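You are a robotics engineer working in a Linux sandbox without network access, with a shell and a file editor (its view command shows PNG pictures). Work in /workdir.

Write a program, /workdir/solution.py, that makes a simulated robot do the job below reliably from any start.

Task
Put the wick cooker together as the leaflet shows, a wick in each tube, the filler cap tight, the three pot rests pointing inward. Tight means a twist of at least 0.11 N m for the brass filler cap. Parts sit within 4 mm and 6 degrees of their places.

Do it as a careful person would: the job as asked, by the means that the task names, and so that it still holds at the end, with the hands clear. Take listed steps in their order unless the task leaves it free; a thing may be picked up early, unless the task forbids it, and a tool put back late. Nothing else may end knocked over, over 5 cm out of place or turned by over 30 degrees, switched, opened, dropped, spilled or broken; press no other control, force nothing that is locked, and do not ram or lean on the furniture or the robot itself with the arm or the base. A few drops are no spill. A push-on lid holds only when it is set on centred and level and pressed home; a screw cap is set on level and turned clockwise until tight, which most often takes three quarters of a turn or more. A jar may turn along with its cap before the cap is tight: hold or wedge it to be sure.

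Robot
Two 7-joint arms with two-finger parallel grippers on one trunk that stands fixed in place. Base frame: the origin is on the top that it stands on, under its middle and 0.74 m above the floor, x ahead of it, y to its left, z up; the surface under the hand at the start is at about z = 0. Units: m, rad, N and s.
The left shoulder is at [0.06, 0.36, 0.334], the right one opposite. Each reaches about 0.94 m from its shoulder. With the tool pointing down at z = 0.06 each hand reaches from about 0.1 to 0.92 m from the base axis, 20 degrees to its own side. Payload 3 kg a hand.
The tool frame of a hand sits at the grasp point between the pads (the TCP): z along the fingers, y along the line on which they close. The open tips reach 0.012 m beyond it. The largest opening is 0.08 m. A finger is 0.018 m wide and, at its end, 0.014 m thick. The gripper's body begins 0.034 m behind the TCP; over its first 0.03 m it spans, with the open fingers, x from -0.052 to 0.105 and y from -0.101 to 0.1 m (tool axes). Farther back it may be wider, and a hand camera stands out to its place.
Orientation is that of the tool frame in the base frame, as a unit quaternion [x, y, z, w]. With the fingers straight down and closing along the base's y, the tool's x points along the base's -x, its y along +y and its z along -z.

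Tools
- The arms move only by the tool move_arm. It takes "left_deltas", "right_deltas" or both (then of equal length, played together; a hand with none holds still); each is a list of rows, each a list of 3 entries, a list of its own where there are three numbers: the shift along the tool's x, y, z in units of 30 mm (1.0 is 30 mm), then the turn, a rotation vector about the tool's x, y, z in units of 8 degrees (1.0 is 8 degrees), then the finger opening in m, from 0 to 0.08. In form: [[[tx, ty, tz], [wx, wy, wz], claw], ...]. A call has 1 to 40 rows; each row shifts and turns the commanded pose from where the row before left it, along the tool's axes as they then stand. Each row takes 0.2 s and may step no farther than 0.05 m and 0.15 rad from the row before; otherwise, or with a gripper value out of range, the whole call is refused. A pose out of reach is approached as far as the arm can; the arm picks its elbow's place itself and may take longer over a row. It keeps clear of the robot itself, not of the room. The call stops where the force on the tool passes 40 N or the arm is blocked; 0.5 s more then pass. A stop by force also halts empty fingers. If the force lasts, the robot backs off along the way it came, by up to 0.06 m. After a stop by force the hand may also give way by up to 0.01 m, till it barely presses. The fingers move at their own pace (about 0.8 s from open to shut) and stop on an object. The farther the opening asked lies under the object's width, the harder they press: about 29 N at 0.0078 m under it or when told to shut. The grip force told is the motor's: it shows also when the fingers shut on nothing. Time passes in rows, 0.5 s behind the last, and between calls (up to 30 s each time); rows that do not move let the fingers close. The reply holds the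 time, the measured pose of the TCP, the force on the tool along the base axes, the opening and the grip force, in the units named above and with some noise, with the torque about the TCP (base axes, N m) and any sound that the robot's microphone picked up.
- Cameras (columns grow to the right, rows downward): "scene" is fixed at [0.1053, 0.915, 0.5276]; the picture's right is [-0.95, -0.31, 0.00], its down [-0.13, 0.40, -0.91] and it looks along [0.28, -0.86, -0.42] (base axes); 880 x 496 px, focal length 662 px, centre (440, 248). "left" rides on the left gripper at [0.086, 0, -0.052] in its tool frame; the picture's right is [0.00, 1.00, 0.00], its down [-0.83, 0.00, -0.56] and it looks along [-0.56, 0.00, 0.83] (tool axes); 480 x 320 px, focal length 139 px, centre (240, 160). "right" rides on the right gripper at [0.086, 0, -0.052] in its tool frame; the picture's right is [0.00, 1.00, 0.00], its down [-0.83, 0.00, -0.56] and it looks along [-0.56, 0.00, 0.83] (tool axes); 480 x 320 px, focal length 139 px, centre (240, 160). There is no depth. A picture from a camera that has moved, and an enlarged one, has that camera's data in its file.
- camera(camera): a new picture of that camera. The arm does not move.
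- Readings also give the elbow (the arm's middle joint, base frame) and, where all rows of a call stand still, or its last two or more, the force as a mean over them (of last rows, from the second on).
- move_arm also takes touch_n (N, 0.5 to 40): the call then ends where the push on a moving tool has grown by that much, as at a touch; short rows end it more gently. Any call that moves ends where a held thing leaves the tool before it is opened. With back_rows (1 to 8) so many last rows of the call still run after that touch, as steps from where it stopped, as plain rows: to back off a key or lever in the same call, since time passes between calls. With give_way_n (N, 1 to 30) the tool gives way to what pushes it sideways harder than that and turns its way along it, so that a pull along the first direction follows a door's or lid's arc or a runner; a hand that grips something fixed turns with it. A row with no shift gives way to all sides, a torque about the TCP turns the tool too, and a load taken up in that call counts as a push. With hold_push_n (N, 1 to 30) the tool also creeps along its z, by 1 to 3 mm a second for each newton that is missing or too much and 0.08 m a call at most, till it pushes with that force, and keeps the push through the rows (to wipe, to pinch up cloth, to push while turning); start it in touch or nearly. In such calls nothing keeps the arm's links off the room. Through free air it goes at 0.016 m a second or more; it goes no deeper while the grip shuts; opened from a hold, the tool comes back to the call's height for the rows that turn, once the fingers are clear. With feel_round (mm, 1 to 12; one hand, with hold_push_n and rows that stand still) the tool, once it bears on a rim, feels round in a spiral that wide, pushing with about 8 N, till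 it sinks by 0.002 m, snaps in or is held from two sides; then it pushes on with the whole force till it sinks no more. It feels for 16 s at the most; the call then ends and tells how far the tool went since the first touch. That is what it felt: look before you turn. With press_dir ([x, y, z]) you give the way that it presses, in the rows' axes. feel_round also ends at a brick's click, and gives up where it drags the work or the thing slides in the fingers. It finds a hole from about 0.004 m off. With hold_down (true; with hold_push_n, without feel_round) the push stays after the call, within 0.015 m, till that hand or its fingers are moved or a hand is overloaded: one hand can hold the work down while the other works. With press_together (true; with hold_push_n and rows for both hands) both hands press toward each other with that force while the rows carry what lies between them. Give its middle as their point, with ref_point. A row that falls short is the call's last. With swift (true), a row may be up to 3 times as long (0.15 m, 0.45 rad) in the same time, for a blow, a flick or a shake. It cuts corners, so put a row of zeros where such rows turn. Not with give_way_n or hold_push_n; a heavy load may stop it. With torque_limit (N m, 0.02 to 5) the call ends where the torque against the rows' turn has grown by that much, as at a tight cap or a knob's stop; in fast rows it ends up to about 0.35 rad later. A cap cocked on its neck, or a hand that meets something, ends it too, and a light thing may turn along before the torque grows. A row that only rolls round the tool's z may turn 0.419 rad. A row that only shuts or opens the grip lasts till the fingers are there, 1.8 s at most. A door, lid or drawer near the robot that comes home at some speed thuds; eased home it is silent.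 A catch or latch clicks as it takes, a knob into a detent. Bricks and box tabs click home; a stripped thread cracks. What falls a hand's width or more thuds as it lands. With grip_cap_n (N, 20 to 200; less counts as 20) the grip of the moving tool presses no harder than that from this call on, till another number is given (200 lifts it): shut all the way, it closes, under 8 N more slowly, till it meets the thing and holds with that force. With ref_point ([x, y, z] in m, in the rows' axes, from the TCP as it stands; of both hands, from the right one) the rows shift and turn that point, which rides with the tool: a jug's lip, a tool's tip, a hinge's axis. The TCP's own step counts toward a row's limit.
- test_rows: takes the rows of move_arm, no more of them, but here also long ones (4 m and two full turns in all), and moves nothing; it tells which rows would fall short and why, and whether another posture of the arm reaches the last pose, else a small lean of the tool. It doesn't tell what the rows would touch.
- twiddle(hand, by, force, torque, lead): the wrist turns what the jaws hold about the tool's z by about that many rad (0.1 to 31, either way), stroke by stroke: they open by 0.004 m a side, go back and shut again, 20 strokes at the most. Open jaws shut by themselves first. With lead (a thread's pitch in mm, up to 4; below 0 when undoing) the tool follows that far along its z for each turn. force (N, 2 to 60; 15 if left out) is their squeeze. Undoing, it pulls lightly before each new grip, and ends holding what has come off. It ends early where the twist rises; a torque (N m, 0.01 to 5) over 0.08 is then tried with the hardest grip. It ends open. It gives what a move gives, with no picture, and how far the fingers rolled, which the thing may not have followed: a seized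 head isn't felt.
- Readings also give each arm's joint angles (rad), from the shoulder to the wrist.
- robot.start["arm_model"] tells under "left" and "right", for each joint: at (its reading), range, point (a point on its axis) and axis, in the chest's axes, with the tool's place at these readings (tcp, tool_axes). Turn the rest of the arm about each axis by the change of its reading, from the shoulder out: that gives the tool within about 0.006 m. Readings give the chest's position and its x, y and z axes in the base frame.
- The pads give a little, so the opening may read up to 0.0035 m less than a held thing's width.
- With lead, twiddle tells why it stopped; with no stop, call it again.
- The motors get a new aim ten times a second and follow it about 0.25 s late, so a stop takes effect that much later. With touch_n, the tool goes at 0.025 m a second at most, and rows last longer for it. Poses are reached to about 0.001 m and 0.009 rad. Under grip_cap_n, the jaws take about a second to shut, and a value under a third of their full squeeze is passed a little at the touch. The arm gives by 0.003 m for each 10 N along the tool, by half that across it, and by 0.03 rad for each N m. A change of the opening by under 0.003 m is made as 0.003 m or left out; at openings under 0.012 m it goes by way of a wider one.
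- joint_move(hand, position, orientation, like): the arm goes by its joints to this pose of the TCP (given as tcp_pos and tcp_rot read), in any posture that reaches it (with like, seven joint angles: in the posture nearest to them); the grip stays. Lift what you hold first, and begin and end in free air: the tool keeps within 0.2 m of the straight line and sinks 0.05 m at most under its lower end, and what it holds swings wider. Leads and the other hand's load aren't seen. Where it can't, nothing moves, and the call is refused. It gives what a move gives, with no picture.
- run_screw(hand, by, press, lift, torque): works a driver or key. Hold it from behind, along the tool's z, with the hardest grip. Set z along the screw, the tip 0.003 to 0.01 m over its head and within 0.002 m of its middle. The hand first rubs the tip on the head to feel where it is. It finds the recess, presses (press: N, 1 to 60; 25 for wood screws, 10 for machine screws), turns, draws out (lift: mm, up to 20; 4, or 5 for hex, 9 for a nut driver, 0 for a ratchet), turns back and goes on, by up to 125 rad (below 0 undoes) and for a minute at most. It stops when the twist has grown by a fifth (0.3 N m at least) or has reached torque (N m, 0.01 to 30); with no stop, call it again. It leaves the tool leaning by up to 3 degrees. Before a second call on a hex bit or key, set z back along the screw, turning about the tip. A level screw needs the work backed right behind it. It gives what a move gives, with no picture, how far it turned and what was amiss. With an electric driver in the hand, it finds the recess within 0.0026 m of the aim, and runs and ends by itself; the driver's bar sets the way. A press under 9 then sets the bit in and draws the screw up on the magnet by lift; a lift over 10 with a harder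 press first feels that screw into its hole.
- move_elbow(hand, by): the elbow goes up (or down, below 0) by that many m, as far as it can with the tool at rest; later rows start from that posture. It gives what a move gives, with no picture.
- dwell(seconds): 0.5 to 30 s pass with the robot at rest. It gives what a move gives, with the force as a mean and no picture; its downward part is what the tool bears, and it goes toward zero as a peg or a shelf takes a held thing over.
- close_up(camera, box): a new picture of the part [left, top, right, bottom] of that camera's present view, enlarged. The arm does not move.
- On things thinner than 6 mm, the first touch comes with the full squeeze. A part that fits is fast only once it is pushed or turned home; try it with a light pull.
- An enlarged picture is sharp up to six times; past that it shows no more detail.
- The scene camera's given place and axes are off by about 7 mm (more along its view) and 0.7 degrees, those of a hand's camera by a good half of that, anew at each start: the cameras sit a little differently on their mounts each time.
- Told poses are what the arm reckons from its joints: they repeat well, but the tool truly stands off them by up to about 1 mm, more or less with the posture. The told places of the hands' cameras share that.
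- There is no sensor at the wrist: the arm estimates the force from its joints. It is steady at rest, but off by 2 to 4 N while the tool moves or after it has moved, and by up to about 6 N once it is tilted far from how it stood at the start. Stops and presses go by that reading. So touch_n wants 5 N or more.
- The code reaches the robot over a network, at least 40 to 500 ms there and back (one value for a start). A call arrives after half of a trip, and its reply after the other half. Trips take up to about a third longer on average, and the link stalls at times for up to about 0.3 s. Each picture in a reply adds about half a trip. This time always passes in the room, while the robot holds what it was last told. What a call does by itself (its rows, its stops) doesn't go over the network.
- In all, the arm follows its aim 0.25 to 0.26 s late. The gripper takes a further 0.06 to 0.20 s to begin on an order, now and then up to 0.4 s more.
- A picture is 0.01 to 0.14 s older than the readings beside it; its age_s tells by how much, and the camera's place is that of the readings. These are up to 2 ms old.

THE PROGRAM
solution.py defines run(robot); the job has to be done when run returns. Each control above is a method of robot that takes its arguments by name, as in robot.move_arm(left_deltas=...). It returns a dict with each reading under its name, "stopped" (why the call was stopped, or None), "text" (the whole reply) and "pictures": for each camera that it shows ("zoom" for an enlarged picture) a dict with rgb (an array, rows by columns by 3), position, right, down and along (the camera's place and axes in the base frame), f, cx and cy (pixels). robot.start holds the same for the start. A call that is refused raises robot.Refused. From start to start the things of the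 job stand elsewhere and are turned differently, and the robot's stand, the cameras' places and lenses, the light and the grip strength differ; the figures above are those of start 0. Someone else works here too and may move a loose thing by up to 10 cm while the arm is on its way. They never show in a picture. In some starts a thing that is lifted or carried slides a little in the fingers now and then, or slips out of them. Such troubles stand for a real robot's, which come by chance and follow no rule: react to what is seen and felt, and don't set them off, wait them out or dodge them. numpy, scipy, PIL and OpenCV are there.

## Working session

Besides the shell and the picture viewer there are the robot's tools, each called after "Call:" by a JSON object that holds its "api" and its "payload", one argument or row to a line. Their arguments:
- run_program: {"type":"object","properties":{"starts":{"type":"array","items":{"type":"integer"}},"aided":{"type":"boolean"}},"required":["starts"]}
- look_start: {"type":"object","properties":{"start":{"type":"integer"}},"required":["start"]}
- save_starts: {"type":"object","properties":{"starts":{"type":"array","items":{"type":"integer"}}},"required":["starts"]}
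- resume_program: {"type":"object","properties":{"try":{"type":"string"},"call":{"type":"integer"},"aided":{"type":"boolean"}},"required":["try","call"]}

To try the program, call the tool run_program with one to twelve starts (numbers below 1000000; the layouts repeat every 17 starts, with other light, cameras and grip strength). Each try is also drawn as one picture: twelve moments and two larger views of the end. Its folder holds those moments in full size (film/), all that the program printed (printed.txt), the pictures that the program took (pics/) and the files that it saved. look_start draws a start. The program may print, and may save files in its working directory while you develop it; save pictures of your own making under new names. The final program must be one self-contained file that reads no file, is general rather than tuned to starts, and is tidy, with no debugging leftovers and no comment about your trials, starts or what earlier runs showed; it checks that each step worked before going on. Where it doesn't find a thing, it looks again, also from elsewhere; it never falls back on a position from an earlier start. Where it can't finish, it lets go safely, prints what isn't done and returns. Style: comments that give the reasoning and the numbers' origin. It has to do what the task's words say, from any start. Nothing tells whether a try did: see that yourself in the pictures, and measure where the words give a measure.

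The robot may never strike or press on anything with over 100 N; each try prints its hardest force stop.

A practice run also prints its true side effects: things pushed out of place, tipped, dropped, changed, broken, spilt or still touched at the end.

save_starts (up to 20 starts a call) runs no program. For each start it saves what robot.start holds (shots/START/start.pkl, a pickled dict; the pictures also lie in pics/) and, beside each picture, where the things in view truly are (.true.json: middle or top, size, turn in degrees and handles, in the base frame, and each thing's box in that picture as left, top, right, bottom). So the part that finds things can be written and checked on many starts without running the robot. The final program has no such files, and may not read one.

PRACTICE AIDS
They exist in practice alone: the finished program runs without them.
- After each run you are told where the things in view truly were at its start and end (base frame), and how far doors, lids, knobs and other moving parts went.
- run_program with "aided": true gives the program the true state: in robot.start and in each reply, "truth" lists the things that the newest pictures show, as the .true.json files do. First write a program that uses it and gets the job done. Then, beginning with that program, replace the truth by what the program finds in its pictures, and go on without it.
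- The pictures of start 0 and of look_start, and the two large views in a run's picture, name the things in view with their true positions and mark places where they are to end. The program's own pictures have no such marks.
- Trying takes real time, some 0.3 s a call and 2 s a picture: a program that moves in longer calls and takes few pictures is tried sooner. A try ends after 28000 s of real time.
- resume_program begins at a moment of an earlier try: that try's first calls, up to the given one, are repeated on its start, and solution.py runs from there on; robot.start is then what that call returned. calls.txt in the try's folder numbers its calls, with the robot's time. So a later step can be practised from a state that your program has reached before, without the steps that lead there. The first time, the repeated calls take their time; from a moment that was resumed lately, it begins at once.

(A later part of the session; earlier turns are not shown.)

```bash
cd /workdir && cat src/a_head.py src/b_arm.py src/c_parts.py
```

```text
"""Puts the wick cooker together."""
from collections import namedtuple

import cv2
import numpy as np
from scipy.optimize import least_squares
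from scipy.spatial.transform import Rotation

UP = np.array([0., 0., 1.])
OPEN = .08


class Trouble(Exception):
    """A step went wrong in a way that a new look and another attempt may mend."""


# ----------------------------------------------------------------------------------------------
# Geometry
# ----------------------------------------------------------------------------------------------
def unit(v):
    return v / np.maximum(np.linalg.norm(v, axis=-1, keepdims=True), 1e-12)


def wrap(angle):
    return (angle + np.pi) % (2 * np.pi) - np.pi


def turn(rotvec):
    return Rotation.from_rotvec(rotvec).as_matrix()


def rotvec_of(matrix):
    return Rotation.from_matrix(matrix).as_rotvec()


def swing(axis):
    """The rotation vector of the shortest turn from straight up to this axis."""
    side = np.cross(UP, axis)
    return unit(side) * np.arctan2(np.linalg.norm(side), axis[2])


def heading(angle):
    return np.stack([np.cos(angle), np.sin(angle), np.zeros_like(angle)], -1)


def tool_rotation(yaw, lean=0.):
    """Fingers down with the camera looking towards `yaw`; a lean swings the fingers that way too."""
    return turn(UP * yaw) @ turn([0., -lean, 0.]) @ np.diag([-1., 1., -1.])


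class Pose:
    """A place and three axes; called with points, it takes them from its own frame to the outer one."""

    def __init__(self, p=(0., 0., 0.), R=np.eye(3)):
        self.p, self.R = np.array(p, float), np.array(R, float)

    def __call__(self, points):
        return np.asarray(points) @ self.R.T + self.p

    def __matmul__(self, other):
        return Pose(self(other.p), self.R @ other.R)

    def inverse(self):
        return Pose(-self.p @ self.R, self.R.T)

    def shifted(self, by):
        return Pose(self.p + by, self.R)
# ----------------------------------------------------------------------------------------------
# Arms
# ----------------------------------------------------------------------------------------------
class Arm:
    """One arm: its kinematics, and moves to poses in the base frame.

    Rows count from the commanded pose, which the robot does not tell, so it is tracked here (`aim`).
    """

    def __init__(self, robot, side):
        self.robot, self.side = robot, side
        start = robot.start
        model = {key: np.array(value) for key, value in start['arm_model'][side].items()}
        chest = Pose(start['chest position'], np.array(start['chest axes']).T)
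        self.model_joints, self.limits = model['at'], model['range']
        self.pivots, self.axes = chest(model['point']), unit(model['axis'] @ chest.R.T)
        self.model_tool = chest @ Pose(model['tcp'], Rotation.from_matrix(model['tool_axes'].T).as_matrix())
        self.read(start)
        self.aim = self.tool
        self.jaw = min(self.width, OPEN)
        self.load, self.hold = None, None  # the part in the fingers, and its pose in the tool frame
        self.mount = np.zeros(6)  # the camera's true shift and turn against its told place
        self.cast = np.zeros(3)
        self.eye = self.tool.inverse() @ camera_pose(start['pictures'][side])
        self.lens = View(start['pictures'][side], self)

    def read(self, reply):
        self.tool = Pose(reply[self.side + '_tcp_pos'], Rotation.from_quat(reply[self.side + '_tcp_rot']).as_matrix())
        self.width = reply[self.side + '_grip_width']
        self.force = np.array(reply[self.side + '_contact_force'])
        self.torque = np.array(reply[self.side + '_ft_torque'])
        self.joints = np.array(reply[self.side + '_joint angles'])
        return reply

    def chain(self, joints):
        """For rows of joint angles: a point on each joint's axis, the axes, and the tool's place and axes."""
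        R, shift = np.tile(np.eye(3), (len(joints), 1, 1)), np.zeros((len(joints), 3))
        pivots, axes = [], []
        for j in range(7):
            pivots.append(R @ self.pivots[j] + shift)
            axes.append(R @ self.axes[j])
            step = turn(axes[j] * (joints[:, j, None] - self.model_joints[j]))
            R, shift = step @ R, np.einsum('nij,nj->ni', step, shift - pivots[j]) + pivots[j]
        return np.stack(pivots, 1), np.stack(axes, 1), R @ self.model_tool.p + shift, R @ self.model_tool.R

    def postures(self, poses):
        """Joint angles for these tool poses, and the room (rad) that they leave; below 0 is out of reach.

        A weak spring holds the third and fifth joints near 0, so that the elbow stands upright.
        """
        goal_p, goal_R = np.array([pose.p for pose in poses]), np.array([pose.R for pose in poses])
        reach = goal_p - .2 * goal_R[:, :, 2] - self.pivots[0]
        joints = np.tile([0., 0., 0., 2.2, 0., 1.1, 0.], (len(poses), 1))
        joints[:, 0] = np.arctan2(reach[:, 1], reach[:, 0]) * self.axes[0, 2]
        for step, stiffness in enumerate(np.geomspace(1e-2, 1e-6, 16)):
            pivots, axes, p, R = self.chain(joints)
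            miss = np.c_[goal_p - p, .3 * rotvec_of(goal_R @ R.transpose(0, 2, 1))]
            if step == 0:
                joints[:, 6] += np.einsum('ni,ni->n', miss[:, 3:] / .3, axes[:, 6])
                continue
            J = np.concatenate([np.cross(axes, p[:, None] - pivots), .3 * axes], 2)
            spring = stiffness * np.array([0, 0, 8, 0, 1, 0, 0])
            change = np.linalg.solve(J @ J.transpose(0, 2, 1) + np.diag(spring + stiffness / 4),
                                     J @ miss[:, :, None] - (spring * joints)[:, :, None])[:, :, 0]
            joints += change / np.maximum(1, np.abs(change).max(1, keepdims=True) / .5)
        middle = self.limits[6].mean()
        joints[:, 6] = middle + wrap(joints[:, 6] - middle)
        room = np.minimum(joints - self.limits[:, 0], self.limits[:, 1] - joints).min(1)
        # Keep off the stretched elbow and the twisted forearm, where small moves need large turns.
        room = np.minimum.reduce([room, joints[:, 3] - .7, 1.5 - np.abs(joints[:, 4]), .8 - np.abs(joints[:, 2])])
        return joints, np.where(np.linalg.norm(miss, axis=1) < .001, room, -1.)

    def swing_to(self, pose, joints):
        """Travel through free air by the joints: long ways in rows would let the elbow wander off."""
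        try:
            reply = self.read(self.robot.joint_move(hand=self.side, position=pose.p.tolist(), like=joints.tolist(),
                                                    orientation=Rotation.from_matrix(pose.R).as_quat().tolist()))
        except self.robot.Refused as refusal:
            return str(refusal)
        return self.arrive(reply, pose, .0)

    def arrive(self, reply, pose, gain):
        miss, twist = self.tool.p - pose.p, rotvec_of(pose.R.T @ self.tool.R)
        if reply['stopped'] or np.linalg.norm(miss) > .005 or np.linalg.norm(twist) > .04:
            self.aim = self.tool
            return reply['stopped'] or 'fell short'
        self.aim = Pose(pose.p + gain * miss, pose.R @ turn(gain * twist))
        return None

    def rows(self, poses):
        rows = []
        for before, after in zip([self.aim] + poses, poses):
            step = before.inverse() @ after
            rows.append([(step.p / .03).tolist(), (rotvec_of(step.R) / np.radians(8)).tolist(), float(self.jaw)])
        return rows

    def go(self, pose, step=.02, **options):
        """Move in a straight line, `step` metres a row; returns why the robot stopped early, or None."""
        first, spin = self.aim, rotvec_of(self.aim.R.T @ pose.R)
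        length = np.linalg.norm(pose.p - first.p)
        steps = np.ones(int(np.ceil(max(length / step, np.linalg.norm(spin) / .1, 1))))
        if len(steps) > 1:
            steps = np.r_[.4, steps, .4]  # a gentle start and end
        poses = [Pose(first.p + s * (pose.p - first.p), first.R @ turn(s * spin))
                 for s in np.cumsum(steps) / steps.sum()]
        for index in range(0, len(poses), 40):
            part = poses[index:index + 40]
            reply = self.read(self.robot.move_arm(**{self.side + '_deltas': self.rows(part)}, **options))
            # Joint friction leaves a random miss of up to 1 mm; only a lasting one is a drift of the aim.
            stop = self.arrive(reply, part[-1], .3 if length > .02 else 0.)
            if stop:
                if 'touch_n' in options and length > 0:  # a touch leaves the aim on the line, level with the tool
                    share = np.dot(self.tool.p - first.p, pose.p - first.p) / length**2
                    self.aim = Pose(first.p + share * (pose.p - first.p), first.R @ turn(share * spin))
                return stop
        return None

    def set_jaw(self, opening):
        self.jaw = opening
        self.go(self.aim)
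        return self.width

    def picture(self, points=None):
        """A view from where the hand is, enlarged as far as these points allow."""
        size, share = np.array(self.lens.logs.shape[1::-1]), 1.
        if points is not None:
            at = self.lens.pixels(self.lens.tool(self.tool.inverse()(points)))
            at = np.clip(at, 0, size)
            share = max((np.ptp(at, axis=0) / size).max(), 1 / 6)  # past six times there is no more detail
        if share < .95:
            span = np.ceil(share * size).astype(int)
            corner = np.clip((at.min(0) + at.max(0) - span) / 2, 0, size - span).astype(int)
            picture = self.robot.close_up(camera=self.side, box=np.r_[corner, corner + span].tolist())['pictures']['zoom']
        else:
            picture = self.robot.camera(camera=self.side)['pictures'][self.side]
        view = View(picture, self)
        self.tool = view.tool
        return view
# ----------------------------------------------------------------------------------------------
# The kit. Sizes are in metres, measured in close-up pictures. A part's frame has its origin in
# the middle of its foot and z along its axis; a rest's x points along its arm, the tank's x at
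# its filler neck.
# ----------------------------------------------------------------------------------------------
class Shape:
    """A part as the edges that a camera sees of it, and as points that a hand has to keep off."""

    def __init__(self, height, radius):
        self.height, self.radius = height, radius
        self.creases = np.zeros((0, 13))  # point, direction, the two faces' normals, always visible
        self.barrels = []
        self.screens = []  # cylinders that block the sight: middle, radius, low, high, hollow
        self.skin = np.zeros((0, 3))

    def crease(self, points, along, first_face, second_face, marked):
        """Add edge points. A marked edge shows against the part itself, any other only in outline."""
        columns = np.broadcast_arrays(points, along, first_face, second_face)
        self.creases = np.vstack([self.creases, np.c_[np.hstack(columns), np.full(len(points), marked)]])

    def ring(self, radius, z, face=UP, marked=True, at=(0., 0., 0.)):
        out = heading(np.linspace(0, 2 * np.pi, int(16 + 900 * radius), endpoint=False))
        self.crease(at + radius * out + z * UP, np.cross(UP, out), face, out, marked)
        return self

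    def line(self, first, last, first_face=UP, second_face=UP, marked=True, pitch=.003):
        count = int(np.linalg.norm(last - first) / pitch) + 2
        shares = np.linspace(0, 1, count + 2)[1:-1, None]
        self.crease(first + shares * (last - first), unit(last - first), first_face, second_face, marked)

    def loop(self, pose, half_x, half_y, pitch=.003):
        corners = pose(np.array([[1, 1, 0], [-1, 1, 0], [-1, -1, 0], [1, -1, 0]]) * [half_x, half_y, 0])
        for first, last in zip(corners, np.roll(corners, 1, 0)):
            self.line(first, last, pitch=pitch)

    def drum(self, radius, low, high, marked=False, hollow=False):
        """A cylinder, with `marked` for its top edge."""
        self.barrels.append((radius, low, high))
        self.screens.append((np.zeros(3), radius, low, high, hollow))
        return self.ring(radius, high, UP, marked).ring(radius, low, -UP, False).bulk(radius, low, high)

    def bulk(self, radius, low, high, at=(0., 0., 0.)):
        """Points on a cylinder's wall, close enough together that no finger passes between them."""
        around = radius * heading(np.linspace(0, 2 * np.pi, int(6 + 1200 * radius), endpoint=False))
        levels = np.linspace(high, low, int((high - low) / .012) + 1)
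        self.skin = np.vstack([self.skin] + [at + around + z * UP for z in levels])
        return self

    def edges(self, eye):
        """Points on the edges that show from `eye`, and the edges' directions."""
        point, along, first, second = np.split(self.creases[:, :12], 4, axis=1)
        facing = np.array([np.sum(face * (eye - point), 1) > 0 for face in (first, second)])
        shown = np.where(self.creases[:, 12] > 0, facing.any(0), facing[0] != facing[1])
        points, directions = [point[shown]], [along[shown]]
        for radius, low, high in self.barrels:
            if np.hypot(*eye[:2]) > 1.2 * radius:
                levels = np.linspace(low, high, int((high - low) / .003) + 3)[1:-1, None] * UP
                for side in (1, -1):
                    grazing = np.arctan2(eye[1], eye[0]) + side * np.arccos(radius / np.hypot(*eye[:2]))
                    points.append(radius * heading(grazing) + levels)
                    directions.append(np.tile(UP, (len(levels), 1)))
        return np.vstack(points), np.vstack(directions)

    def hides(self, points, eye):
        """Which points the part hides from the eye, all in its own frame."""
        ray = eye - points
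        rise = np.where(np.abs(ray[..., 2]) < 1e-9, 1e-9, ray[..., 2])
        hidden = np.zeros(rise.shape, bool)
        for middle, radius, low, high, hollow in self.screens:
            start, flat = (points - middle)[..., :2], ray[..., :2]
            # The stretch of each ray that lies between the cylinder's foot and top.
            first, last = np.clip(np.sort([(z - points[..., 2]) / rise for z in (low, high)], 0), .015, 1)
            nearest = np.clip(-np.sum(start * flat, -1) / (np.sum(flat**2, -1) + 1e-12), first, last)
            inside = [np.linalg.norm(start + t[..., None] * flat, axis=-1) < radius for t in (nearest, first, last)]
            hidden |= (last > first) & inside[0] & ~(hollow & inside[1] & inside[2])
        return hidden


def sleeve_shape(inner, outer, height):
    return Shape(height, outer).drum(outer, 0, height, marked=True, hollow=True).ring(inner, height)


def rest_shape():
    """A flat iron angle, 5 mm thick: a leg 12 mm wide and a tapering arm."""
    shape = Shape(.128, .04)
    corners = np.array([[-6, 0, 0], [6, 0, 0], [6, 0, 110], [40, 0, 116], [40, 0, 128], [-6, 0, 128]]) / 1000
    for first, last in zip(corners, np.roll(corners, -1, 0)):
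        for face in np.array([[0., 1., 0.], [0., -1., 0.]]):
            out = unit(np.cross([0, 1, 0], first - last))
            shape.line(first + .0025 * face, last + .0025 * face, face, -out, marked=False)
    shape.skin = np.vstack([shape.creases[::2, :3], corners])
    shape.screens = [(np.array([x, 0, 0]), .006, .112 * (x > 0), .128, False) for x in (0, .012, .023, .034)]
    return shape


BOARD_TOP, BOARD_HALF = .008, np.array([.15, .36])
TANK_TOP, PLATE_TOP, TUBE_TOP, SOCKET_TOP, NECK_TOP = .055, .065, .108, .085, .0695
TUBE_BORE = .00525
NECK = np.array([.087, 0., 0.])
TUBES = .038 * heading(np.radians([30, 90, 150, 210, 270, 330]))
SOCKETS = [Pose(.085 * heading(angle), turn(UP * (angle + np.pi))) for angle in np.radians([60, 180, 300])]


def tank_shape():
    shape = Shape(TUBE_TOP, .106).ring(.007, NECK_TOP, at=NECK).bulk(.01, NECK_TOP, NECK_TOP, NECK)
    for tube in TUBES:
        shape.ring(TUBE_BORE, TUBE_TOP, at=tube).ring(.0075, TUBE_TOP, at=tube).bulk(.0075, PLATE_TOP, TUBE_TOP, tube)
    shape.screens = [(tube, .0075, PLATE_TOP, TUBE_TOP, False) for tube in TUBES]
    shape.screens.append((np.zeros(3), .102, 0, TANK_TOP, False))
    for socket in SOCKETS:
        shape.loop(socket.shifted(SOCKET_TOP * UP), .0073, .0038)
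        shape.loop(socket.shifted(SOCKET_TOP * UP), .0095, .006)
        shape.bulk(.01, TANK_TOP, SOCKET_TOP, socket.p)
    shape.ring(.0625, .0625, marked=False).ring(.0625, TANK_TOP, -UP, marked=False)
    shape.ring(.102, TANK_TOP, marked=False)
    for radius in np.arange(.102, 0, -.016):
        shape.bulk(radius, *2 * [TANK_TOP if radius > .0625 else PLATE_TOP + .009 * (radius < .025)])
    return shape.bulk(.106, 0, .048)


def board_shape():
    shape = Shape(BOARD_TOP, .39)
    shape.loop(Pose(BOARD_TOP * UP), *BOARD_HALF, pitch=.012)
    return shape


SHAPES = {
    'board': board_shape(),
    'tank': tank_shape(),
    'cap': Shape(.016, .0134).drum(.0133, .0008, .0158, marked=True).bulk(.006, .016, .016),
    'wick': Shape(.066, .0045).drum(.0045, .0015, .0647).ring(.003, .066, marked=False),
    'narrow': sleeve_shape(.0264, .0289, .0845),
    'wide': sleeve_shape(.0472, .0495, .0845),
    'shield': sleeve_shape(.064, .0663, .092),
    'spreader': Shape(.026, .03).drum(.03, .0097, .0115).drum(.007, .014, .026, marked=True).bulk(.018, .0115, .0115),
    'rest': rest_shape(),
}


class Part:
    """A thing of the job, and where it was last seen."""

    def __init__(self, kind, pose):
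        self.kind, self.shape, self.pose = kind, SHAPES[kind], pose
        self.seat = None  # its pose in the tank's frame, once it is mounted

    def middle(self):
        return self.pose(self.shape.height / 2 * UP)

    def skin(self):
        return self.pose(self.shape.skin)

    def hides(self, points, eye):
        own = self.pose.inverse()
        return self.shape.hides(own(points), own(eye))
```

```bash
cd /workdir && cat src/d_see.py src/e_find.py
```

```text
# ----------------------------------------------------------------------------------------------
# Seeing
# ----------------------------------------------------------------------------------------------
def ramp(value, zero, one):
    return np.clip((value - zero) / (one - zero), 0, 1)


def camera_pose(picture):
    axes = np.array([picture['right'], picture['down'], picture['along']]).T
    return Pose(picture['position'], Rotation.from_matrix(axes).as_matrix())


class View:
    """A picture of a hand's camera, with what is needed to look up points of the room in it."""

    def __init__(self, picture, arm):
        self.arm, self.opening = arm, arm.width
        # The camera's axes are told more finely than the tool's. Its place, though, lies up to 1 mm off
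        # what the tool's readings imply, and those are what the arm is steered by.
        self.tool = Pose(arm.tool.p, camera_pose(picture).R @ arm.eye.R.T)
        self.told = self.tool @ arm.eye
        self.f, self.centre = picture['f'], np.array([picture['cx'], picture['cy']]) - .5
        # In logarithms a colour cast or a shadow is a mere offset; the 6 keeps the grain of black in bounds.
        self.logs = cv2.GaussianBlur(np.log(picture['rgb'].astype(np.float32) + 6), (0, 0), .6)

    def camera(self, mount=None):
        mount = self.arm.mount if mount is None else mount
        return self.told @ Pose(mount[:3], turn(mount[3:]))

    def pixels(self, points, mount=None):
        local = self.camera(mount).inverse()(points)
        return self.centre + self.f * local[..., :2] / np.maximum(local[..., 2:], .005)

    def sample(self, points):
        at = self.pixels(points).astype(np.float32)
        return cv2.remap(self.logs, at, None, cv2.INTER_LINEAR, borderMode=cv2.BORDER_REPLICATE)

    def shows(self, points):
        """Which points lie in the picture and not behind the fingers or the palm."""
        at = self.pixels(points)
        shown = np.all((at > 2) & (at < np.array(self.logs.shape[1::-1]) - 3), -1)
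        eye = self.tool.inverse()(self.camera().p)
        ray = self.tool.inverse()(points) - eye
        for x in (.01, 0., -.01):  # the fingers' front, middle and back
            share = (x - eye[0]) / np.minimum(ray[..., 0], -1e-6)
            side, z = np.abs(eye[1] + share * ray[..., 1]) - self.opening / 2, eye[2] + share * ray[..., 2]
            above_pad = np.maximum(-.007 - z, 0)
            finger = (z < .0135) & (side > .2 * above_pad - .001) & (side < .016 + .6 * above_pad)
            shown &= ~((share < 1.1) & (finger | (z < -.031)))
        return shown

    def edge_offsets(self, points, along, reach):
        """Search across each model edge: the way searched, how far along it an edge lies, and its contrast."""
        ray = points - self.camera().p
        across = unit(np.cross(along, ray))
        pixel = np.median(ray @ self.camera().R[:, 2]) / self.f
        reach = max(reach, 2.5 * pixel)
        step = max(pixel / 2, reach / 16)
        offsets = step * np.arange(-int(reach / step) - 3, int(reach / step) + 4)
        strip = points[:, None] + offsets[:, None] * across[:, None]
        profile = sum(np.exp(self.sample(strip + k * min(2 * pixel, .0007) * along[:, None])) for k in (-1, 0, 1))
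        profile /= profile.mean(1, keepdims=True)  # logarithms would pull a blurred edge to its dark side
        contrast = np.linalg.norm(profile[:, 4:] + profile[:, 3:-1] - profile[:, 1:-3] - profile[:, :-4], axis=2) / 2
        before, here, after, offsets = contrast[:, :-2], contrast[:, 1:-1], contrast[:, 2:], offsets[3:-3]
        merit = (here >= np.maximum(before, after)) * np.sqrt(here) * np.exp(-1.5 * (offsets / reach)**2)
        best = np.arange(len(points)), merit.argmax(1)
        before, here, after = before[best], here[best], after[best]
        vertex = np.clip(.5 * (after - before) / np.maximum(2 * here - before - after, 1e-6), -.5, .5)
        return across, offsets[best[1]] + step * vertex, here * (merit[best] > 0), pixel


class Fit:
    """Draws a part's outline onto the edges in some views.

    `slack` is how far the part's pose may be off: three shifts and three turns in `frame`. Edges that
    `others` hide are left out. `support` is the share of the outline that the pictures bear out.
    """

    def __init__(self, part, views, slack, frame=None, others=()):
        self.part, self.views, self.slack = part, views, np.maximum(slack, 1e-7)
        self.frame = frame or Pose(part.middle())
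        self.others = [other for other in others if other is not part]
        self.change, self.support = np.zeros(6), 0.

    def pose(self, change=None):
        change = self.change if change is None else change
        return self.frame @ Pose(change[:3], turn(change[3:])) @ self.frame.inverse() @ self.part.pose

    def outline(self, view, pose):
        eye = view.camera().p
        points, along = self.part.shape.edges(pose.inverse()(eye))
        used = view.shows(pose(points))
        for other in self.others:
            used &= ~other.hides(pose(points), eye)
        return view, points[used], along[used]

    def descend(self, change, reach):
        """Follow the nearest edges from this start, looking ever less far; keep the result if it is the best."""
        borne = []
        for scale in np.geomspace(reach, .0007, 4):
            outlines = [self.outline(view, self.pose(change)) for view in self.views]
            for _ in range(2):
                pose, borne = self.pose(change), []
                normal, pull = np.diag(self.slack**-2.), -change * self.slack**-2.
                for view, points, along in (outline for outline in outlines if len(outline[1]) > 8):
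                    across, offset, contrast, pixel = view.edge_offsets(pose(points), along @ pose.R.T, scale)
                    spread = max(scale / 3, pixel * .7)
                    # Grain gives contrasts up to .03; neighbouring points err alike, hence the 2 in the weight.
                    found = ramp(contrast, .03, .1)
                    weight = found / (1 + (offset / spread)**2)**2 / (2 * spread)**2
                    J = np.c_[across @ self.frame.R, np.cross(pose(points) - self.frame(change[:3]), across) @ self.frame.R]
                    normal, pull = normal + J.T @ (J * weight[:, None]), pull + J.T @ (weight * offset)
                    borne.append(found * (np.abs(offset) < max(.0005, pixel)))
                change = change + np.linalg.solve(normal, pull)
        support = np.concatenate(borne).mean() if borne else 0.
        if support > self.support + .01:
            self.change, self.support = change, support
        return self

    def search(self, reach=.004):
        """Try starts all over the slack, then hop by a wall's thickness: a rim has two edges to mistake."""
        self.descend(np.zeros(6), reach)
        hops = np.r_[np.minimum(self.slack[:3], .0023), np.zeros(3)]
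        for steps, scale in ((self.slack * 1.5, reach), (hops, .0015), (hops, .0015)):
            best = self.change
            for step in np.r_[np.diag(steps), -np.diag(steps)]:
                if self.support < .87 and np.abs(step * [1, 1, 1, .05, .05, .05]).max() > .002:
                    self.descend(best + step, scale)
            if scale < reach and best is self.change:
                break
        return self


def tint(view, logs):
    """Red and blue against green, and lightness against the board, with the camera's cast taken out."""
    red, green, blue = np.moveaxis(logs - view.arm.cast, -1, 0)
    return red - green, blue - green, green


# What the things measure as (red, blue, light): board (-.3, .33, 0), bench (0, -.11, .5), enamel
# (-.5, -.2, any), brass (.22, -.9, any), cotton (0, 0, .5), iron (0, 0, -.5), or (-.2, .25, -.9) where it mirrors the board.
BOARD_LOGS = np.array([-.3, 0., .33])
COLOURS = {
    'blue': lambda red, blue, light: ramp(blue - red, .35, .5),
    'green': lambda red, blue, light: ramp(-red, .08, .18) * ramp(blue, .08, -.02),
    'brass': lambda red, blue, light: ramp(-blue - red, .3, .5) * ramp(red, -.08, .05),
    'cotton': lambda red, blue, light: ramp(light, -.1, .15) * ramp(np.abs(red), .22, .12) * ramp(blue, -.1, -.05),
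    'iron': lambda red, blue, light: ramp(light + .7 * (np.abs(red) + np.abs(blue)), .05, -.2) * ramp(blue, -.15, -.05),
}


def colour_cast(view):
    """The camera's cast and brightness, from the board, which is by far the largest blue thing."""
    blueness = view.logs[..., 2] - view.logs[..., 0]
    blue = (blueness > .4) & (view.logs[..., 2] - view.logs[..., 1] > .12)
    if blue.mean() < .01:
        raise Trouble('the blue board is not in sight')
    return np.median(view.logs[blue], 0) - BOARD_LOGS


class Chart:
    """The views redrawn as seen from straight above, level by level, where they agree on what is there."""

    def __init__(self, views, middle, half, pitch=.002):
        self.views, self.pitch = views, pitch
        xs, ys = (np.arange(m - h, m + h, pitch) for m, h in zip(middle, np.broadcast_to(half, 2)))
        self.grid = np.stack(np.meshgrid(xs, ys, [0.], indexing='ij'), -1)[:, :, 0]
        self.levels = {}

    def level(self, z):
        z = round(z, 3)
        if z not in self.levels:
            points = self.grid + z * UP
            self.levels[z] = [(view, view.sample(points), view.shows(points)) for view in self.views]
        return self.levels[z]

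    def mean(self, z, measure):
        total = sum(measure(view, logs) * shown for view, logs, shown in self.level(z))
        return total / np.maximum(sum(shown for _, _, shown in self.level(z)), min(1.5, len(self.views)))

    def colour(self, name, z):
        return self.mean(z, lambda view, logs: COLOURS[name](*tint(view, logs))).astype(np.float32)

    def grain(self, z):
        """Edges as complex numbers of twice their normal's angle, so that their sign drops out."""
        def measure(view, logs):
            slope = cv2.Sobel(logs, -1, 0, 1) + 1j * cv2.Sobel(logs, -1, 1, 0)
            square = (slope**2).sum(2)
            return square / (np.abs(square) + .6)
        return self.mean(z, measure)

    def gather(self, image, offsets, weights=1.):
        """The mean of the image over these offsets from every place."""
        cells = np.round(np.asarray(offsets)[:, :2] / self.pitch).astype(int)
        size = np.abs(cells).max()
        kernel = np.zeros((2 * size + 1, 2 * size + 1), np.float32)
        np.add.at(kernel, tuple((cells + size).T), weights / len(cells))
        return cv2.filter2D(image.astype(np.float32), -1, kernel, borderType=cv2.BORDER_CONSTANT)

    def peaks(self, score, least, apart, count):
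        """The cells of the best scores, at least `apart` from each other."""
        score = score.copy()
        for _ in range(count):
            cell = np.unravel_index(score.argmax(), score.shape)
            if score[cell] < least:
                return
            yield cell
            score[np.linalg.norm(self.grid - self.grid[cell], axis=2) < apart] = -1
# ----------------------------------------------------------------------------------------------
# Finding things
# ----------------------------------------------------------------------------------------------
def circle(radius, count=48):
    return radius * heading(np.linspace(0, 2 * np.pi, count, endpoint=False))


def disc(radius):
    return np.r_[circle(radius, 16), circle(radius / 2, 8)]


def blob_score(chart, colour, levels, inside, outside):
    """How well a patch of this colour stands out at these heights. Squaring favours what all views agree on."""
    images = [chart.colour(colour, z)**2 for z in levels]
    return np.mean([chart.gather(image, inside) - chart.gather(image, outside) for image in images], 0)


def rim_score(chart, radius, z):
    """How much of a circle of this radius is drawn by edges that run along it."""
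    grain, around = chart.grain(z), circle(radius, 120)
    twice = np.exp(2j * np.arctan2(around[:, 1], around[:, 0]))
    score = chart.gather(grain.real, around, twice.real) + chart.gather(grain.imag, around, twice.imag)
    return cv2.GaussianBlur(score, (0, 0), .002 / chart.pitch)


def guesses(kind, chart, count):
    """Rough upright poses for a thing of this kind, the likeliest first."""
    shape = SHAPES[kind]
    top, yaws, least = BOARD_TOP + shape.height, np.zeros(1), .6
    if kind == 'board':
        yaws, least = np.radians(np.arange(-20, 21, 2)), .3
        border = shape.creases[:, :3]
        scores = [blob_score(chart, 'blue', [BOARD_TOP], (border * [.9, .96, 0]) @ spin.T, (border * [1.1, 1.04, 0]) @ spin.T)
                  for spin in turn(yaws[:, None] * UP)]
    elif kind == 'tank':
        least = .2
        scores = [blob_score(chart, 'green', [BOARD_TOP + TANK_TOP], np.r_[circle(.098), circle(.072)],
                             np.r_[circle(.106), circle(.058)])]
    elif kind == 'cap':
        scores, least = [blob_score(chart, 'brass', [top - .004], disc(.009), circle(.021))], .45
    elif kind == 'spreader':
        scores = [blob_score(chart, 'iron', [.018], disc(.023), circle(.038))]
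    elif kind == 'wick':
        scores = [blob_score(chart, 'cotton', top - np.array([.003, .013, .023]), disc(.003), circle(.009))]
    elif kind == 'rest':
        yaws = np.radians(np.arange(0, 360, 10))
        leg = blob_score(chart, 'iron', top - np.array([.03, .05, .07]), disc(.003), circle(.014))
        arm = np.arange(0, .04, .002)[:, None] * [1, 0, 0]
        flanks = np.r_[arm + [0, .01, 0], arm - [0, .01, 0], [[.05, 0, 0]] * 8, [[-.016, 0, 0]] * 8]
        scores = [(leg + blob_score(chart, 'iron', [top - .004], arm @ spin.T, flanks @ spin.T)) / 2
                  for spin in turn(yaws[:, None] * UP)]
    else:
        least = .4
        scores = [np.max([rim_score(chart, shape.radius - .0013, top + z) for z in (-.008, -.002, .004)], 0)]
    scores = np.array(scores)
    for cell in chart.peaks(scores.max(0), least, .025, count):
        yaw = yaws[scores[:, cell[0], cell[1]].argmax()]
        yield Part(kind, Pose(chart.grid[cell] + BOARD_TOP * UP * (kind != 'board'), turn(UP * yaw)))


# How far (rad) a thing leans when it stands across the board's edge, or in its holder.
LEAN = {'cap': .3, 'spreader': .17, 'narrow': .14, 'wide': .1, 'shield': .07, 'wick': .02, 'rest': .025}


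def locate(part, views, others=(), reach=.005):
    """Fit a loose part near its rough pose. It is tilted about the feature that it was found by."""
    pivot = Pose(part.pose((.01 if part.kind == 'spreader' else part.shape.height) * UP))
    slack = [.004, .004, .003, LEAN[part.kind], LEAN[part.kind], .08 * (part.kind == 'rest')]
    free = Fit(part, views, slack, pivot, others).search(reach)
    found = free.pose()
    if part.kind == 'rest' or found.R[2, 2] < np.cos(.15):
        return free
    # A small tilt is hard to tell from none, and none is far more likely.
    upright = Part(part.kind, Pose(found(part.shape.height * UP) - part.shape.height * UP))
    level = Fit(upright, views, [.002, .002, .002, 0, 0, 0], others=[o for o in others if o is not part]).search(.002)
    return level if level.support > free.support - .08 else free


def tube_mouth(view, near):
    """The middle of the dark hole at `near`: it ends where the light is halfway up to that of the brass rim."""
    rays, radii = circle(1, 24), np.arange(.001, .009, .00005)
    for _ in range(5):
        light = np.exp(view.sample(near + radii[:, None] * rays[:, None])[..., 0])
        rim = radii[(light > (light.max(1) + light.min(1))[:, None] / 2).argmax(1)]
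        near = near + 1.6 * np.mean(rim[:, None] * rays, 0)
    return near if rim.std() < .0004 and .0035 < rim.mean() < .0062 else None  # blur makes a hole look smaller


def sight_tubes(view, middle):
    """Where the empty tubes' mouths seem to lie, to a camera that may stand a centimetre off."""
    def glint(view, logs):
        return COLOURS['brass'](*tint(view, logs)) * ramp(tint(view, logs)[2], -1, 0)

    chart = Chart([view], middle, .09, .001)
    brass = chart.mean(middle[2] + TUBE_TOP, glint)
    rings = cv2.dilate(chart.gather(brass, circle(.0064)) - chart.gather(brass, circle(.003)), np.ones((5, 5)))
    rings = cv2.blur(rings, (3, 3))
    stars = [TUBES @ turn(UP * angle).T for angle in np.radians(np.arange(0, 60, 1.5))]
    scores = np.array([chart.gather(rings, star) for star in stars])
    for cell in chart.peaks(scores.max(0), .1, 1, 1):
        star = chart.grid[cell] + stars[scores.argmax(0)[cell]] + (middle[2] + TUBE_TOP) * UP
        mouths = [tube_mouth(view, near) for near in star]
        return np.array([mouth for mouth in mouths if mouth is not None])
    return np.zeros((0, 3))


def solve_mount(views, middle):
    """The camera's shift and turn on its mount that make all views agree on the tubes, and the tank's pose."""
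    seen = [(view, sight_tubes(view, middle)) for view in views]
    seen = [(view, mouths) for view, mouths in seen if len(mouths) == 6]
    if len(seen) < 4:
        raise Trouble('the tubes could not be made out')
    spoke = seen[0][1][0] - seen[0][1].mean(0)
    first = Pose(middle, turn(UP * (np.arctan2(spoke[1], spoke[0]) - np.pi / 6)))
    sightings = []
    for view, mouths in seen:
        order = np.argmax(TUBES @ first.R.T @ (mouths - mouths.mean(0)).T, 1)
        sightings.append((view, view.pixels(mouths[order])))

    def placed(x):
        return Pose(first.p + x[6:9], first.R @ turn(UP * x[9]))

    def misses(x):
        mouths = placed(x)(TUBES + TUBE_TOP * UP)
        off = [(view.pixels(mouths, x[:6]) - pixels) * .15 / view.f / .0002 for view, pixels in sightings]
        return np.r_[np.ravel(off), x[:3] / .01, x[3:6] / .02, x[8] / .002]

    result = least_squares(misses, np.zeros(10), x_scale=.001)
    if result.fun[:-7].std() > 2:
        raise Trouble('the views of the tubes do not agree')
    return result.x[:6], placed(result.x)


def turn_tank(tank, views, others=()):
    """Fit the tank whichever way it is turned: brass shows at its neck, with the cap on or off."""
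    chart = Chart(views, tank.pose.p, .12)
    brass = chart.colour('brass', BOARD_TOP + NECK_TOP)
    brass = chart.gather(brass, np.r_[circle(.008), circle(.01)]) - chart.gather(brass, circle(.02))
    spokes = chart.grid - tank.pose.p
    fits = []
    for cell in chart.peaks(brass * (np.abs(np.linalg.norm(spokes[..., :2], axis=2) - NECK[0]) < .008), .12, .03, 3):
        turned = Part('tank', Pose(tank.pose.p, turn(UP * np.arctan2(spokes[cell][1], spokes[cell][0]))))
        # A fit that is a third of a turn off matches all but the neck, so the brass counts too.
        fits.append((Fit(turned, views, [.003, .003, .0005, 0, 0, .03], others=others).search(), brass[cell]))
    return max(fits, key=lambda pair: pair[0].support + .3 * pair[1], default=[None])[0]
```

```bash
cd /workdir && cat src/f_room.py
```

```text
# ----------------------------------------------------------------------------------------------
# Keeping clear
# ----------------------------------------------------------------------------------------------
# The hand as boxes in the tool frame: from (x, |y|, z) to (x, |y|, z). A finger's y counts from its pad.
FINGER = np.array([[-.009, 0, -.007, .009, .014, .012],
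                   [-.011, .001, -.02, .011, .021, -.007],
                   [-.011, .003, -.035, .011, .029, -.02]])
BODY = np.array([[-.023, -.102, -.06, .023, .102, -.034],
                 [-.031, -.102, -.11, .031, .102, -.06],
                 [-.055, -.018, -.09, .11, .018, -.045],
                 [-.046, -.046, -.2, .046, .046, -.11]])
ARM_RADII = np.array([.085, .075, .075, .06])  # at the elbow, the forearm, the wrist and the last joint
TALLEST = .14  # a pot rest in its holder


def corners(boxes):
    points = np.array([box[[x, y, z]] for box in boxes for x in (0, 3) for y in (1, 4) for z in (2, 5)])
    return np.r_[points, points * [1, -1, 1]]


def box_gap(boxes, points):
    """How far the nearest of these points is from the boxes; below 0 if one is inside."""
    folded = np.c_[points[:, 0], np.abs(points[:, 1]), points[:, 2]][:, None]
    out = np.maximum(boxes[:, :3] - folded, folded - boxes[:, 3:])
    return np.min(np.linalg.norm(np.maximum(out, 0), axis=2) + np.minimum(out.max(2), 0), initial=1.)


class Bench:
    """What is known of the work place, and moves that keep clear of it."""

    def __init__(self, arms):
        self.arms = arms
        self.board = Pose([.36, 0, 0])  # a cautious stand-in until the board has been seen
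        self.tank, self.parts = None, []
        self.holders = np.zeros((0, 3))
        self.ground = TALLEST  # the height to stay above while the parts' places are unknown

    def things(self):
        for arm in self.arms:
            if arm.load:
                arm.load.pose = arm.tool @ arm.hold
        return self.parts + [self.tank] * bool(self.tank)

    def move_tank(self, pose):
        self.tank.pose = pose
        for part in self.parts:
            if part.seat:
                part.pose = pose @ part.seat

    def room(self, points):
        """The distance of points from the bench, the walls and the leaflet, which are placed from the board."""
        x, y, z = np.moveaxis(self.board.inverse()(points), -1, 0)
        board = np.maximum.reduce([np.abs(x) - BOARD_HALF[0], np.abs(y) - BOARD_HALF[1], z - BOARD_TOP])
        leaflet = np.maximum.reduce([(z - 1.4 * (x - .163)) / 1.72, z - .27, np.abs(y) - .3])
        return np.minimum.reduce([z - self.ground, board, leaflet, .38 - x, y + .6])

    def links(self, arm, joints):
        """Points along an arm from its elbow to its wrist."""
        pivots = arm.chain(joints)[0]
        return np.stack([pivots[:, 3], (pivots[:, 3] + pivots[:, 5]) / 2, pivots[:, 5], pivots[:, 6]], 1)

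    def gaps(self, arm, joints, opening, target=None, carrying=False):
        """For each posture, how far the fingers and the rest of the arm stay from all else, the other arm parked."""
        other = self.arms[arm is self.arms[0]]
        fingers, body = FINGER + [0, opening / 2, 0] * 2, BODY
        if carrying:
            skin = arm.hold(arm.load.shape.skin)
            wide = np.abs(skin[:, 1]).max()
            body = np.r_[BODY, [np.r_[skin.min(0), skin.max(0)] * [1, 0, 1, 1, 0, 1] + [0, -wide, 0, 0, wide, 0]]]
        skins = [thing.skin() for thing in self.things() if thing not in (target, arm.load)]
        others = np.vstack(skins + [self.holders, self.parking(other)(corners(BODY))])
        own = target.skin() if target else np.zeros((0, 3))
        posts = [(each.pivots[0][:2], .1) for each in self.arms] + [(np.zeros(2), .06)]  # the arms' feet, the trunk
        idle, links = self.links(other, other.postures([self.parking(other)])[0])[0], self.links(arm, joints)
        tips, hull = corners(fingers), corners(body)
        gaps = []
        for p, R, link in zip(*arm.chain(joints)[2:], links):
            outer = np.r_[hull @ R.T + p, link[2:]]
            padding = np.r_[np.zeros(len(hull)), ARM_RADII[2:]]
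            near = (others[others[:, 2] > min(outer[:, 2].min(), p[2] - .02) - .04] - p) @ R
            gaps.append((
                min(box_gap(fingers, near[np.abs(near).max(1) < .11]), self.room(tips @ R.T + p).min()),
                min(box_gap(body, np.r_[near, (own - p) @ R]), self.room(hull @ R.T + p).min(),
                    np.min(self.room(link) - ARM_RADII),
                    np.min(np.linalg.norm(outer[:, None] - idle, axis=2) - padding[:, None] - ARM_RADII),
                    min(np.min(np.linalg.norm(outer[:, :2] - foot, axis=1) - padding) - radius for foot, radius in posts))))
        return np.array(gaps)

    def route(self, arm, goal):
        """The lowest way to the goal: straight up, across by the joints, straight down."""
        ready = Pose([.42, .8 * arm.pivots[0][1], .42], tool_rotation(0))
        ways = []
        for detour in ([], [ready]):
            for height in np.arange(.1, .47, .04):
                stops = [pose.shifted(max(height - pose.p[2], 0) * UP) for pose in [arm.aim] + detour + [goal]]
                joints, room = arm.postures(stops)
                if arm.aim.p[2] >= height:
                    joints[0], room[0] = arm.joints, 1.
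                if room.min() > 0:
                    path = np.vstack([np.linspace(first, last, 14) for first, last in zip(joints, joints[1:])])
                    gaps = self.gaps(arm, path, arm.jaw, carrying=bool(arm.load)).min(1)
                    if gaps.min() > .02:
                        return stops, joints
                    if gaps.min() > min(.005, gaps[0] - .001):
                        ways.append((gaps[1:].min(), stops, joints))
        if not ways:
            raise Trouble('there is no clear way for the %s arm' % arm.side)
        return max(ways, key=lambda way: way[0])[1:]  # near a wall or an arm's foot, no way is wide

    def travel(self, arm, goal):
        stops, joints = self.route(arm, goal)
        stop = arm.go(stops[0]) if stops[0].p[2] > arm.aim.p[2] + .001 else None
        for pose, first, last in zip(stops[1:], joints, joints[1:]):
            # Short swings keep the robot to the path that was checked.
            waypoints = np.linspace(first, last, int(np.abs(last - first)[:6].max() / 1.) + 2)[1:]
            poses = [Pose(p, R) for p, R in zip(*arm.chain(waypoints)[2:])]
            for waypoint, posture in zip(poses[:-1] + [pose], waypoints):
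                stop = stop or arm.swing_to(waypoint, posture)
        if not stop and stops[-1].p[2] > goal.p[2] + .001:
            stop = arm.go(goal, .015)
        if stop:
            raise Trouble('the %s arm stopped on its way: %s' % (arm.side, stop))

    def parking(self, arm):
        """Where an arm waits for the other: the left one out to its side, the right one high up by the wall."""
        return Pose([.4, .7, .42] if arm.side == 'left' else [.45, self.board.p[1] - .43, .6], tool_rotation(0))

    def park(self, arm):
        if np.linalg.norm(arm.aim.p - self.parking(arm).p) > .02:
            self.travel(arm, self.parking(arm))

    def take_turn(self, arm):
        self.park(self.arms[arm is self.arms[0]])

    def hidden(self, points, eyes, subject=None):
        """For each eye, the share of these points that things other than the subject hide."""
        hidden = np.zeros((len(eyes), len(points)), bool)
        for thing in self.things():
            if thing is not subject and not any(thing is arm.load for arm in self.arms):
                hidden |= thing.hides(points[None], np.array(eyes)[:, None])
        return hidden.mean(1)

    def viewpoints(self, arm, middle, distance):
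        """Tool poses in reach from which the camera has `middle` in sight, clear of the fingertips."""
        poses = []
        # The tool leans back by the first angle; the second is that from the fingers' axis to the line of sight.
        for lean, off_axis in np.radians([(0, 28), (-45, 17)]):
            for yaw in np.radians(np.arange(0, 360, 15)):
                R = tool_rotation(yaw, lean)
                sight = R @ [-np.sin(off_axis), 0, np.cos(off_axis)]
                poses += [Pose(middle - scale * distance * sight - R @ arm.eye.p, R) for scale in (1, 1.25, 1.6)]
        joints, room = arm.postures(poses)
        return [pose for pose, spare in zip(poses, room) if spare > .1], joints[room > .1]

    def look(self, arm, points, distance, count=1, subject=None, unlike=()):
        """Pictures of these points from `count` sides, which also differ from the eyes in `unlike`."""
        self.take_turn(arm)
        middle = (points.min(0) + points.max(0)) / 2
        poses, joints = self.viewpoints(arm, middle, distance)
        views, unlike = [], [unit(eye - middle) for eye in unlike]
        if not poses:
            return views
        eyes = np.array([pose(arm.eye.p) for pose in poses])
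        cost = 8 * np.linalg.norm(eyes - middle, axis=1) / distance
        if subject:
            cost += 10 * self.hidden(subject.skin()[::len(subject.shape.skin) // 20 + 1], eyes, subject)
        while len(views) < count and np.isfinite(cost).any():
            apart = np.min([np.linalg.norm(unit(eyes - middle) - way, axis=1) for way in unlike] + [np.full(len(eyes), .7)], 0)
            # The same wrist angle in every view would leave a camera's mount poorly known.
            alike = sum(.5 * (np.abs(np.array([pose.R[2, 2] for pose in poses]) - view.tool.R[2, 2]) < .05) for view in views)
            best = np.argmin(cost + .5 * np.linalg.norm(joints - arm.joints, axis=1) - 8 * apart + alike)
            cost[best] = np.inf
            if self.gaps(arm, joints[best, None], arm.jaw).min() > .025:
                self.travel(arm, poses[best])
                views.append(arm.picture(points))
                unlike.append(unit(eyes[best] - middle))
        return views
```

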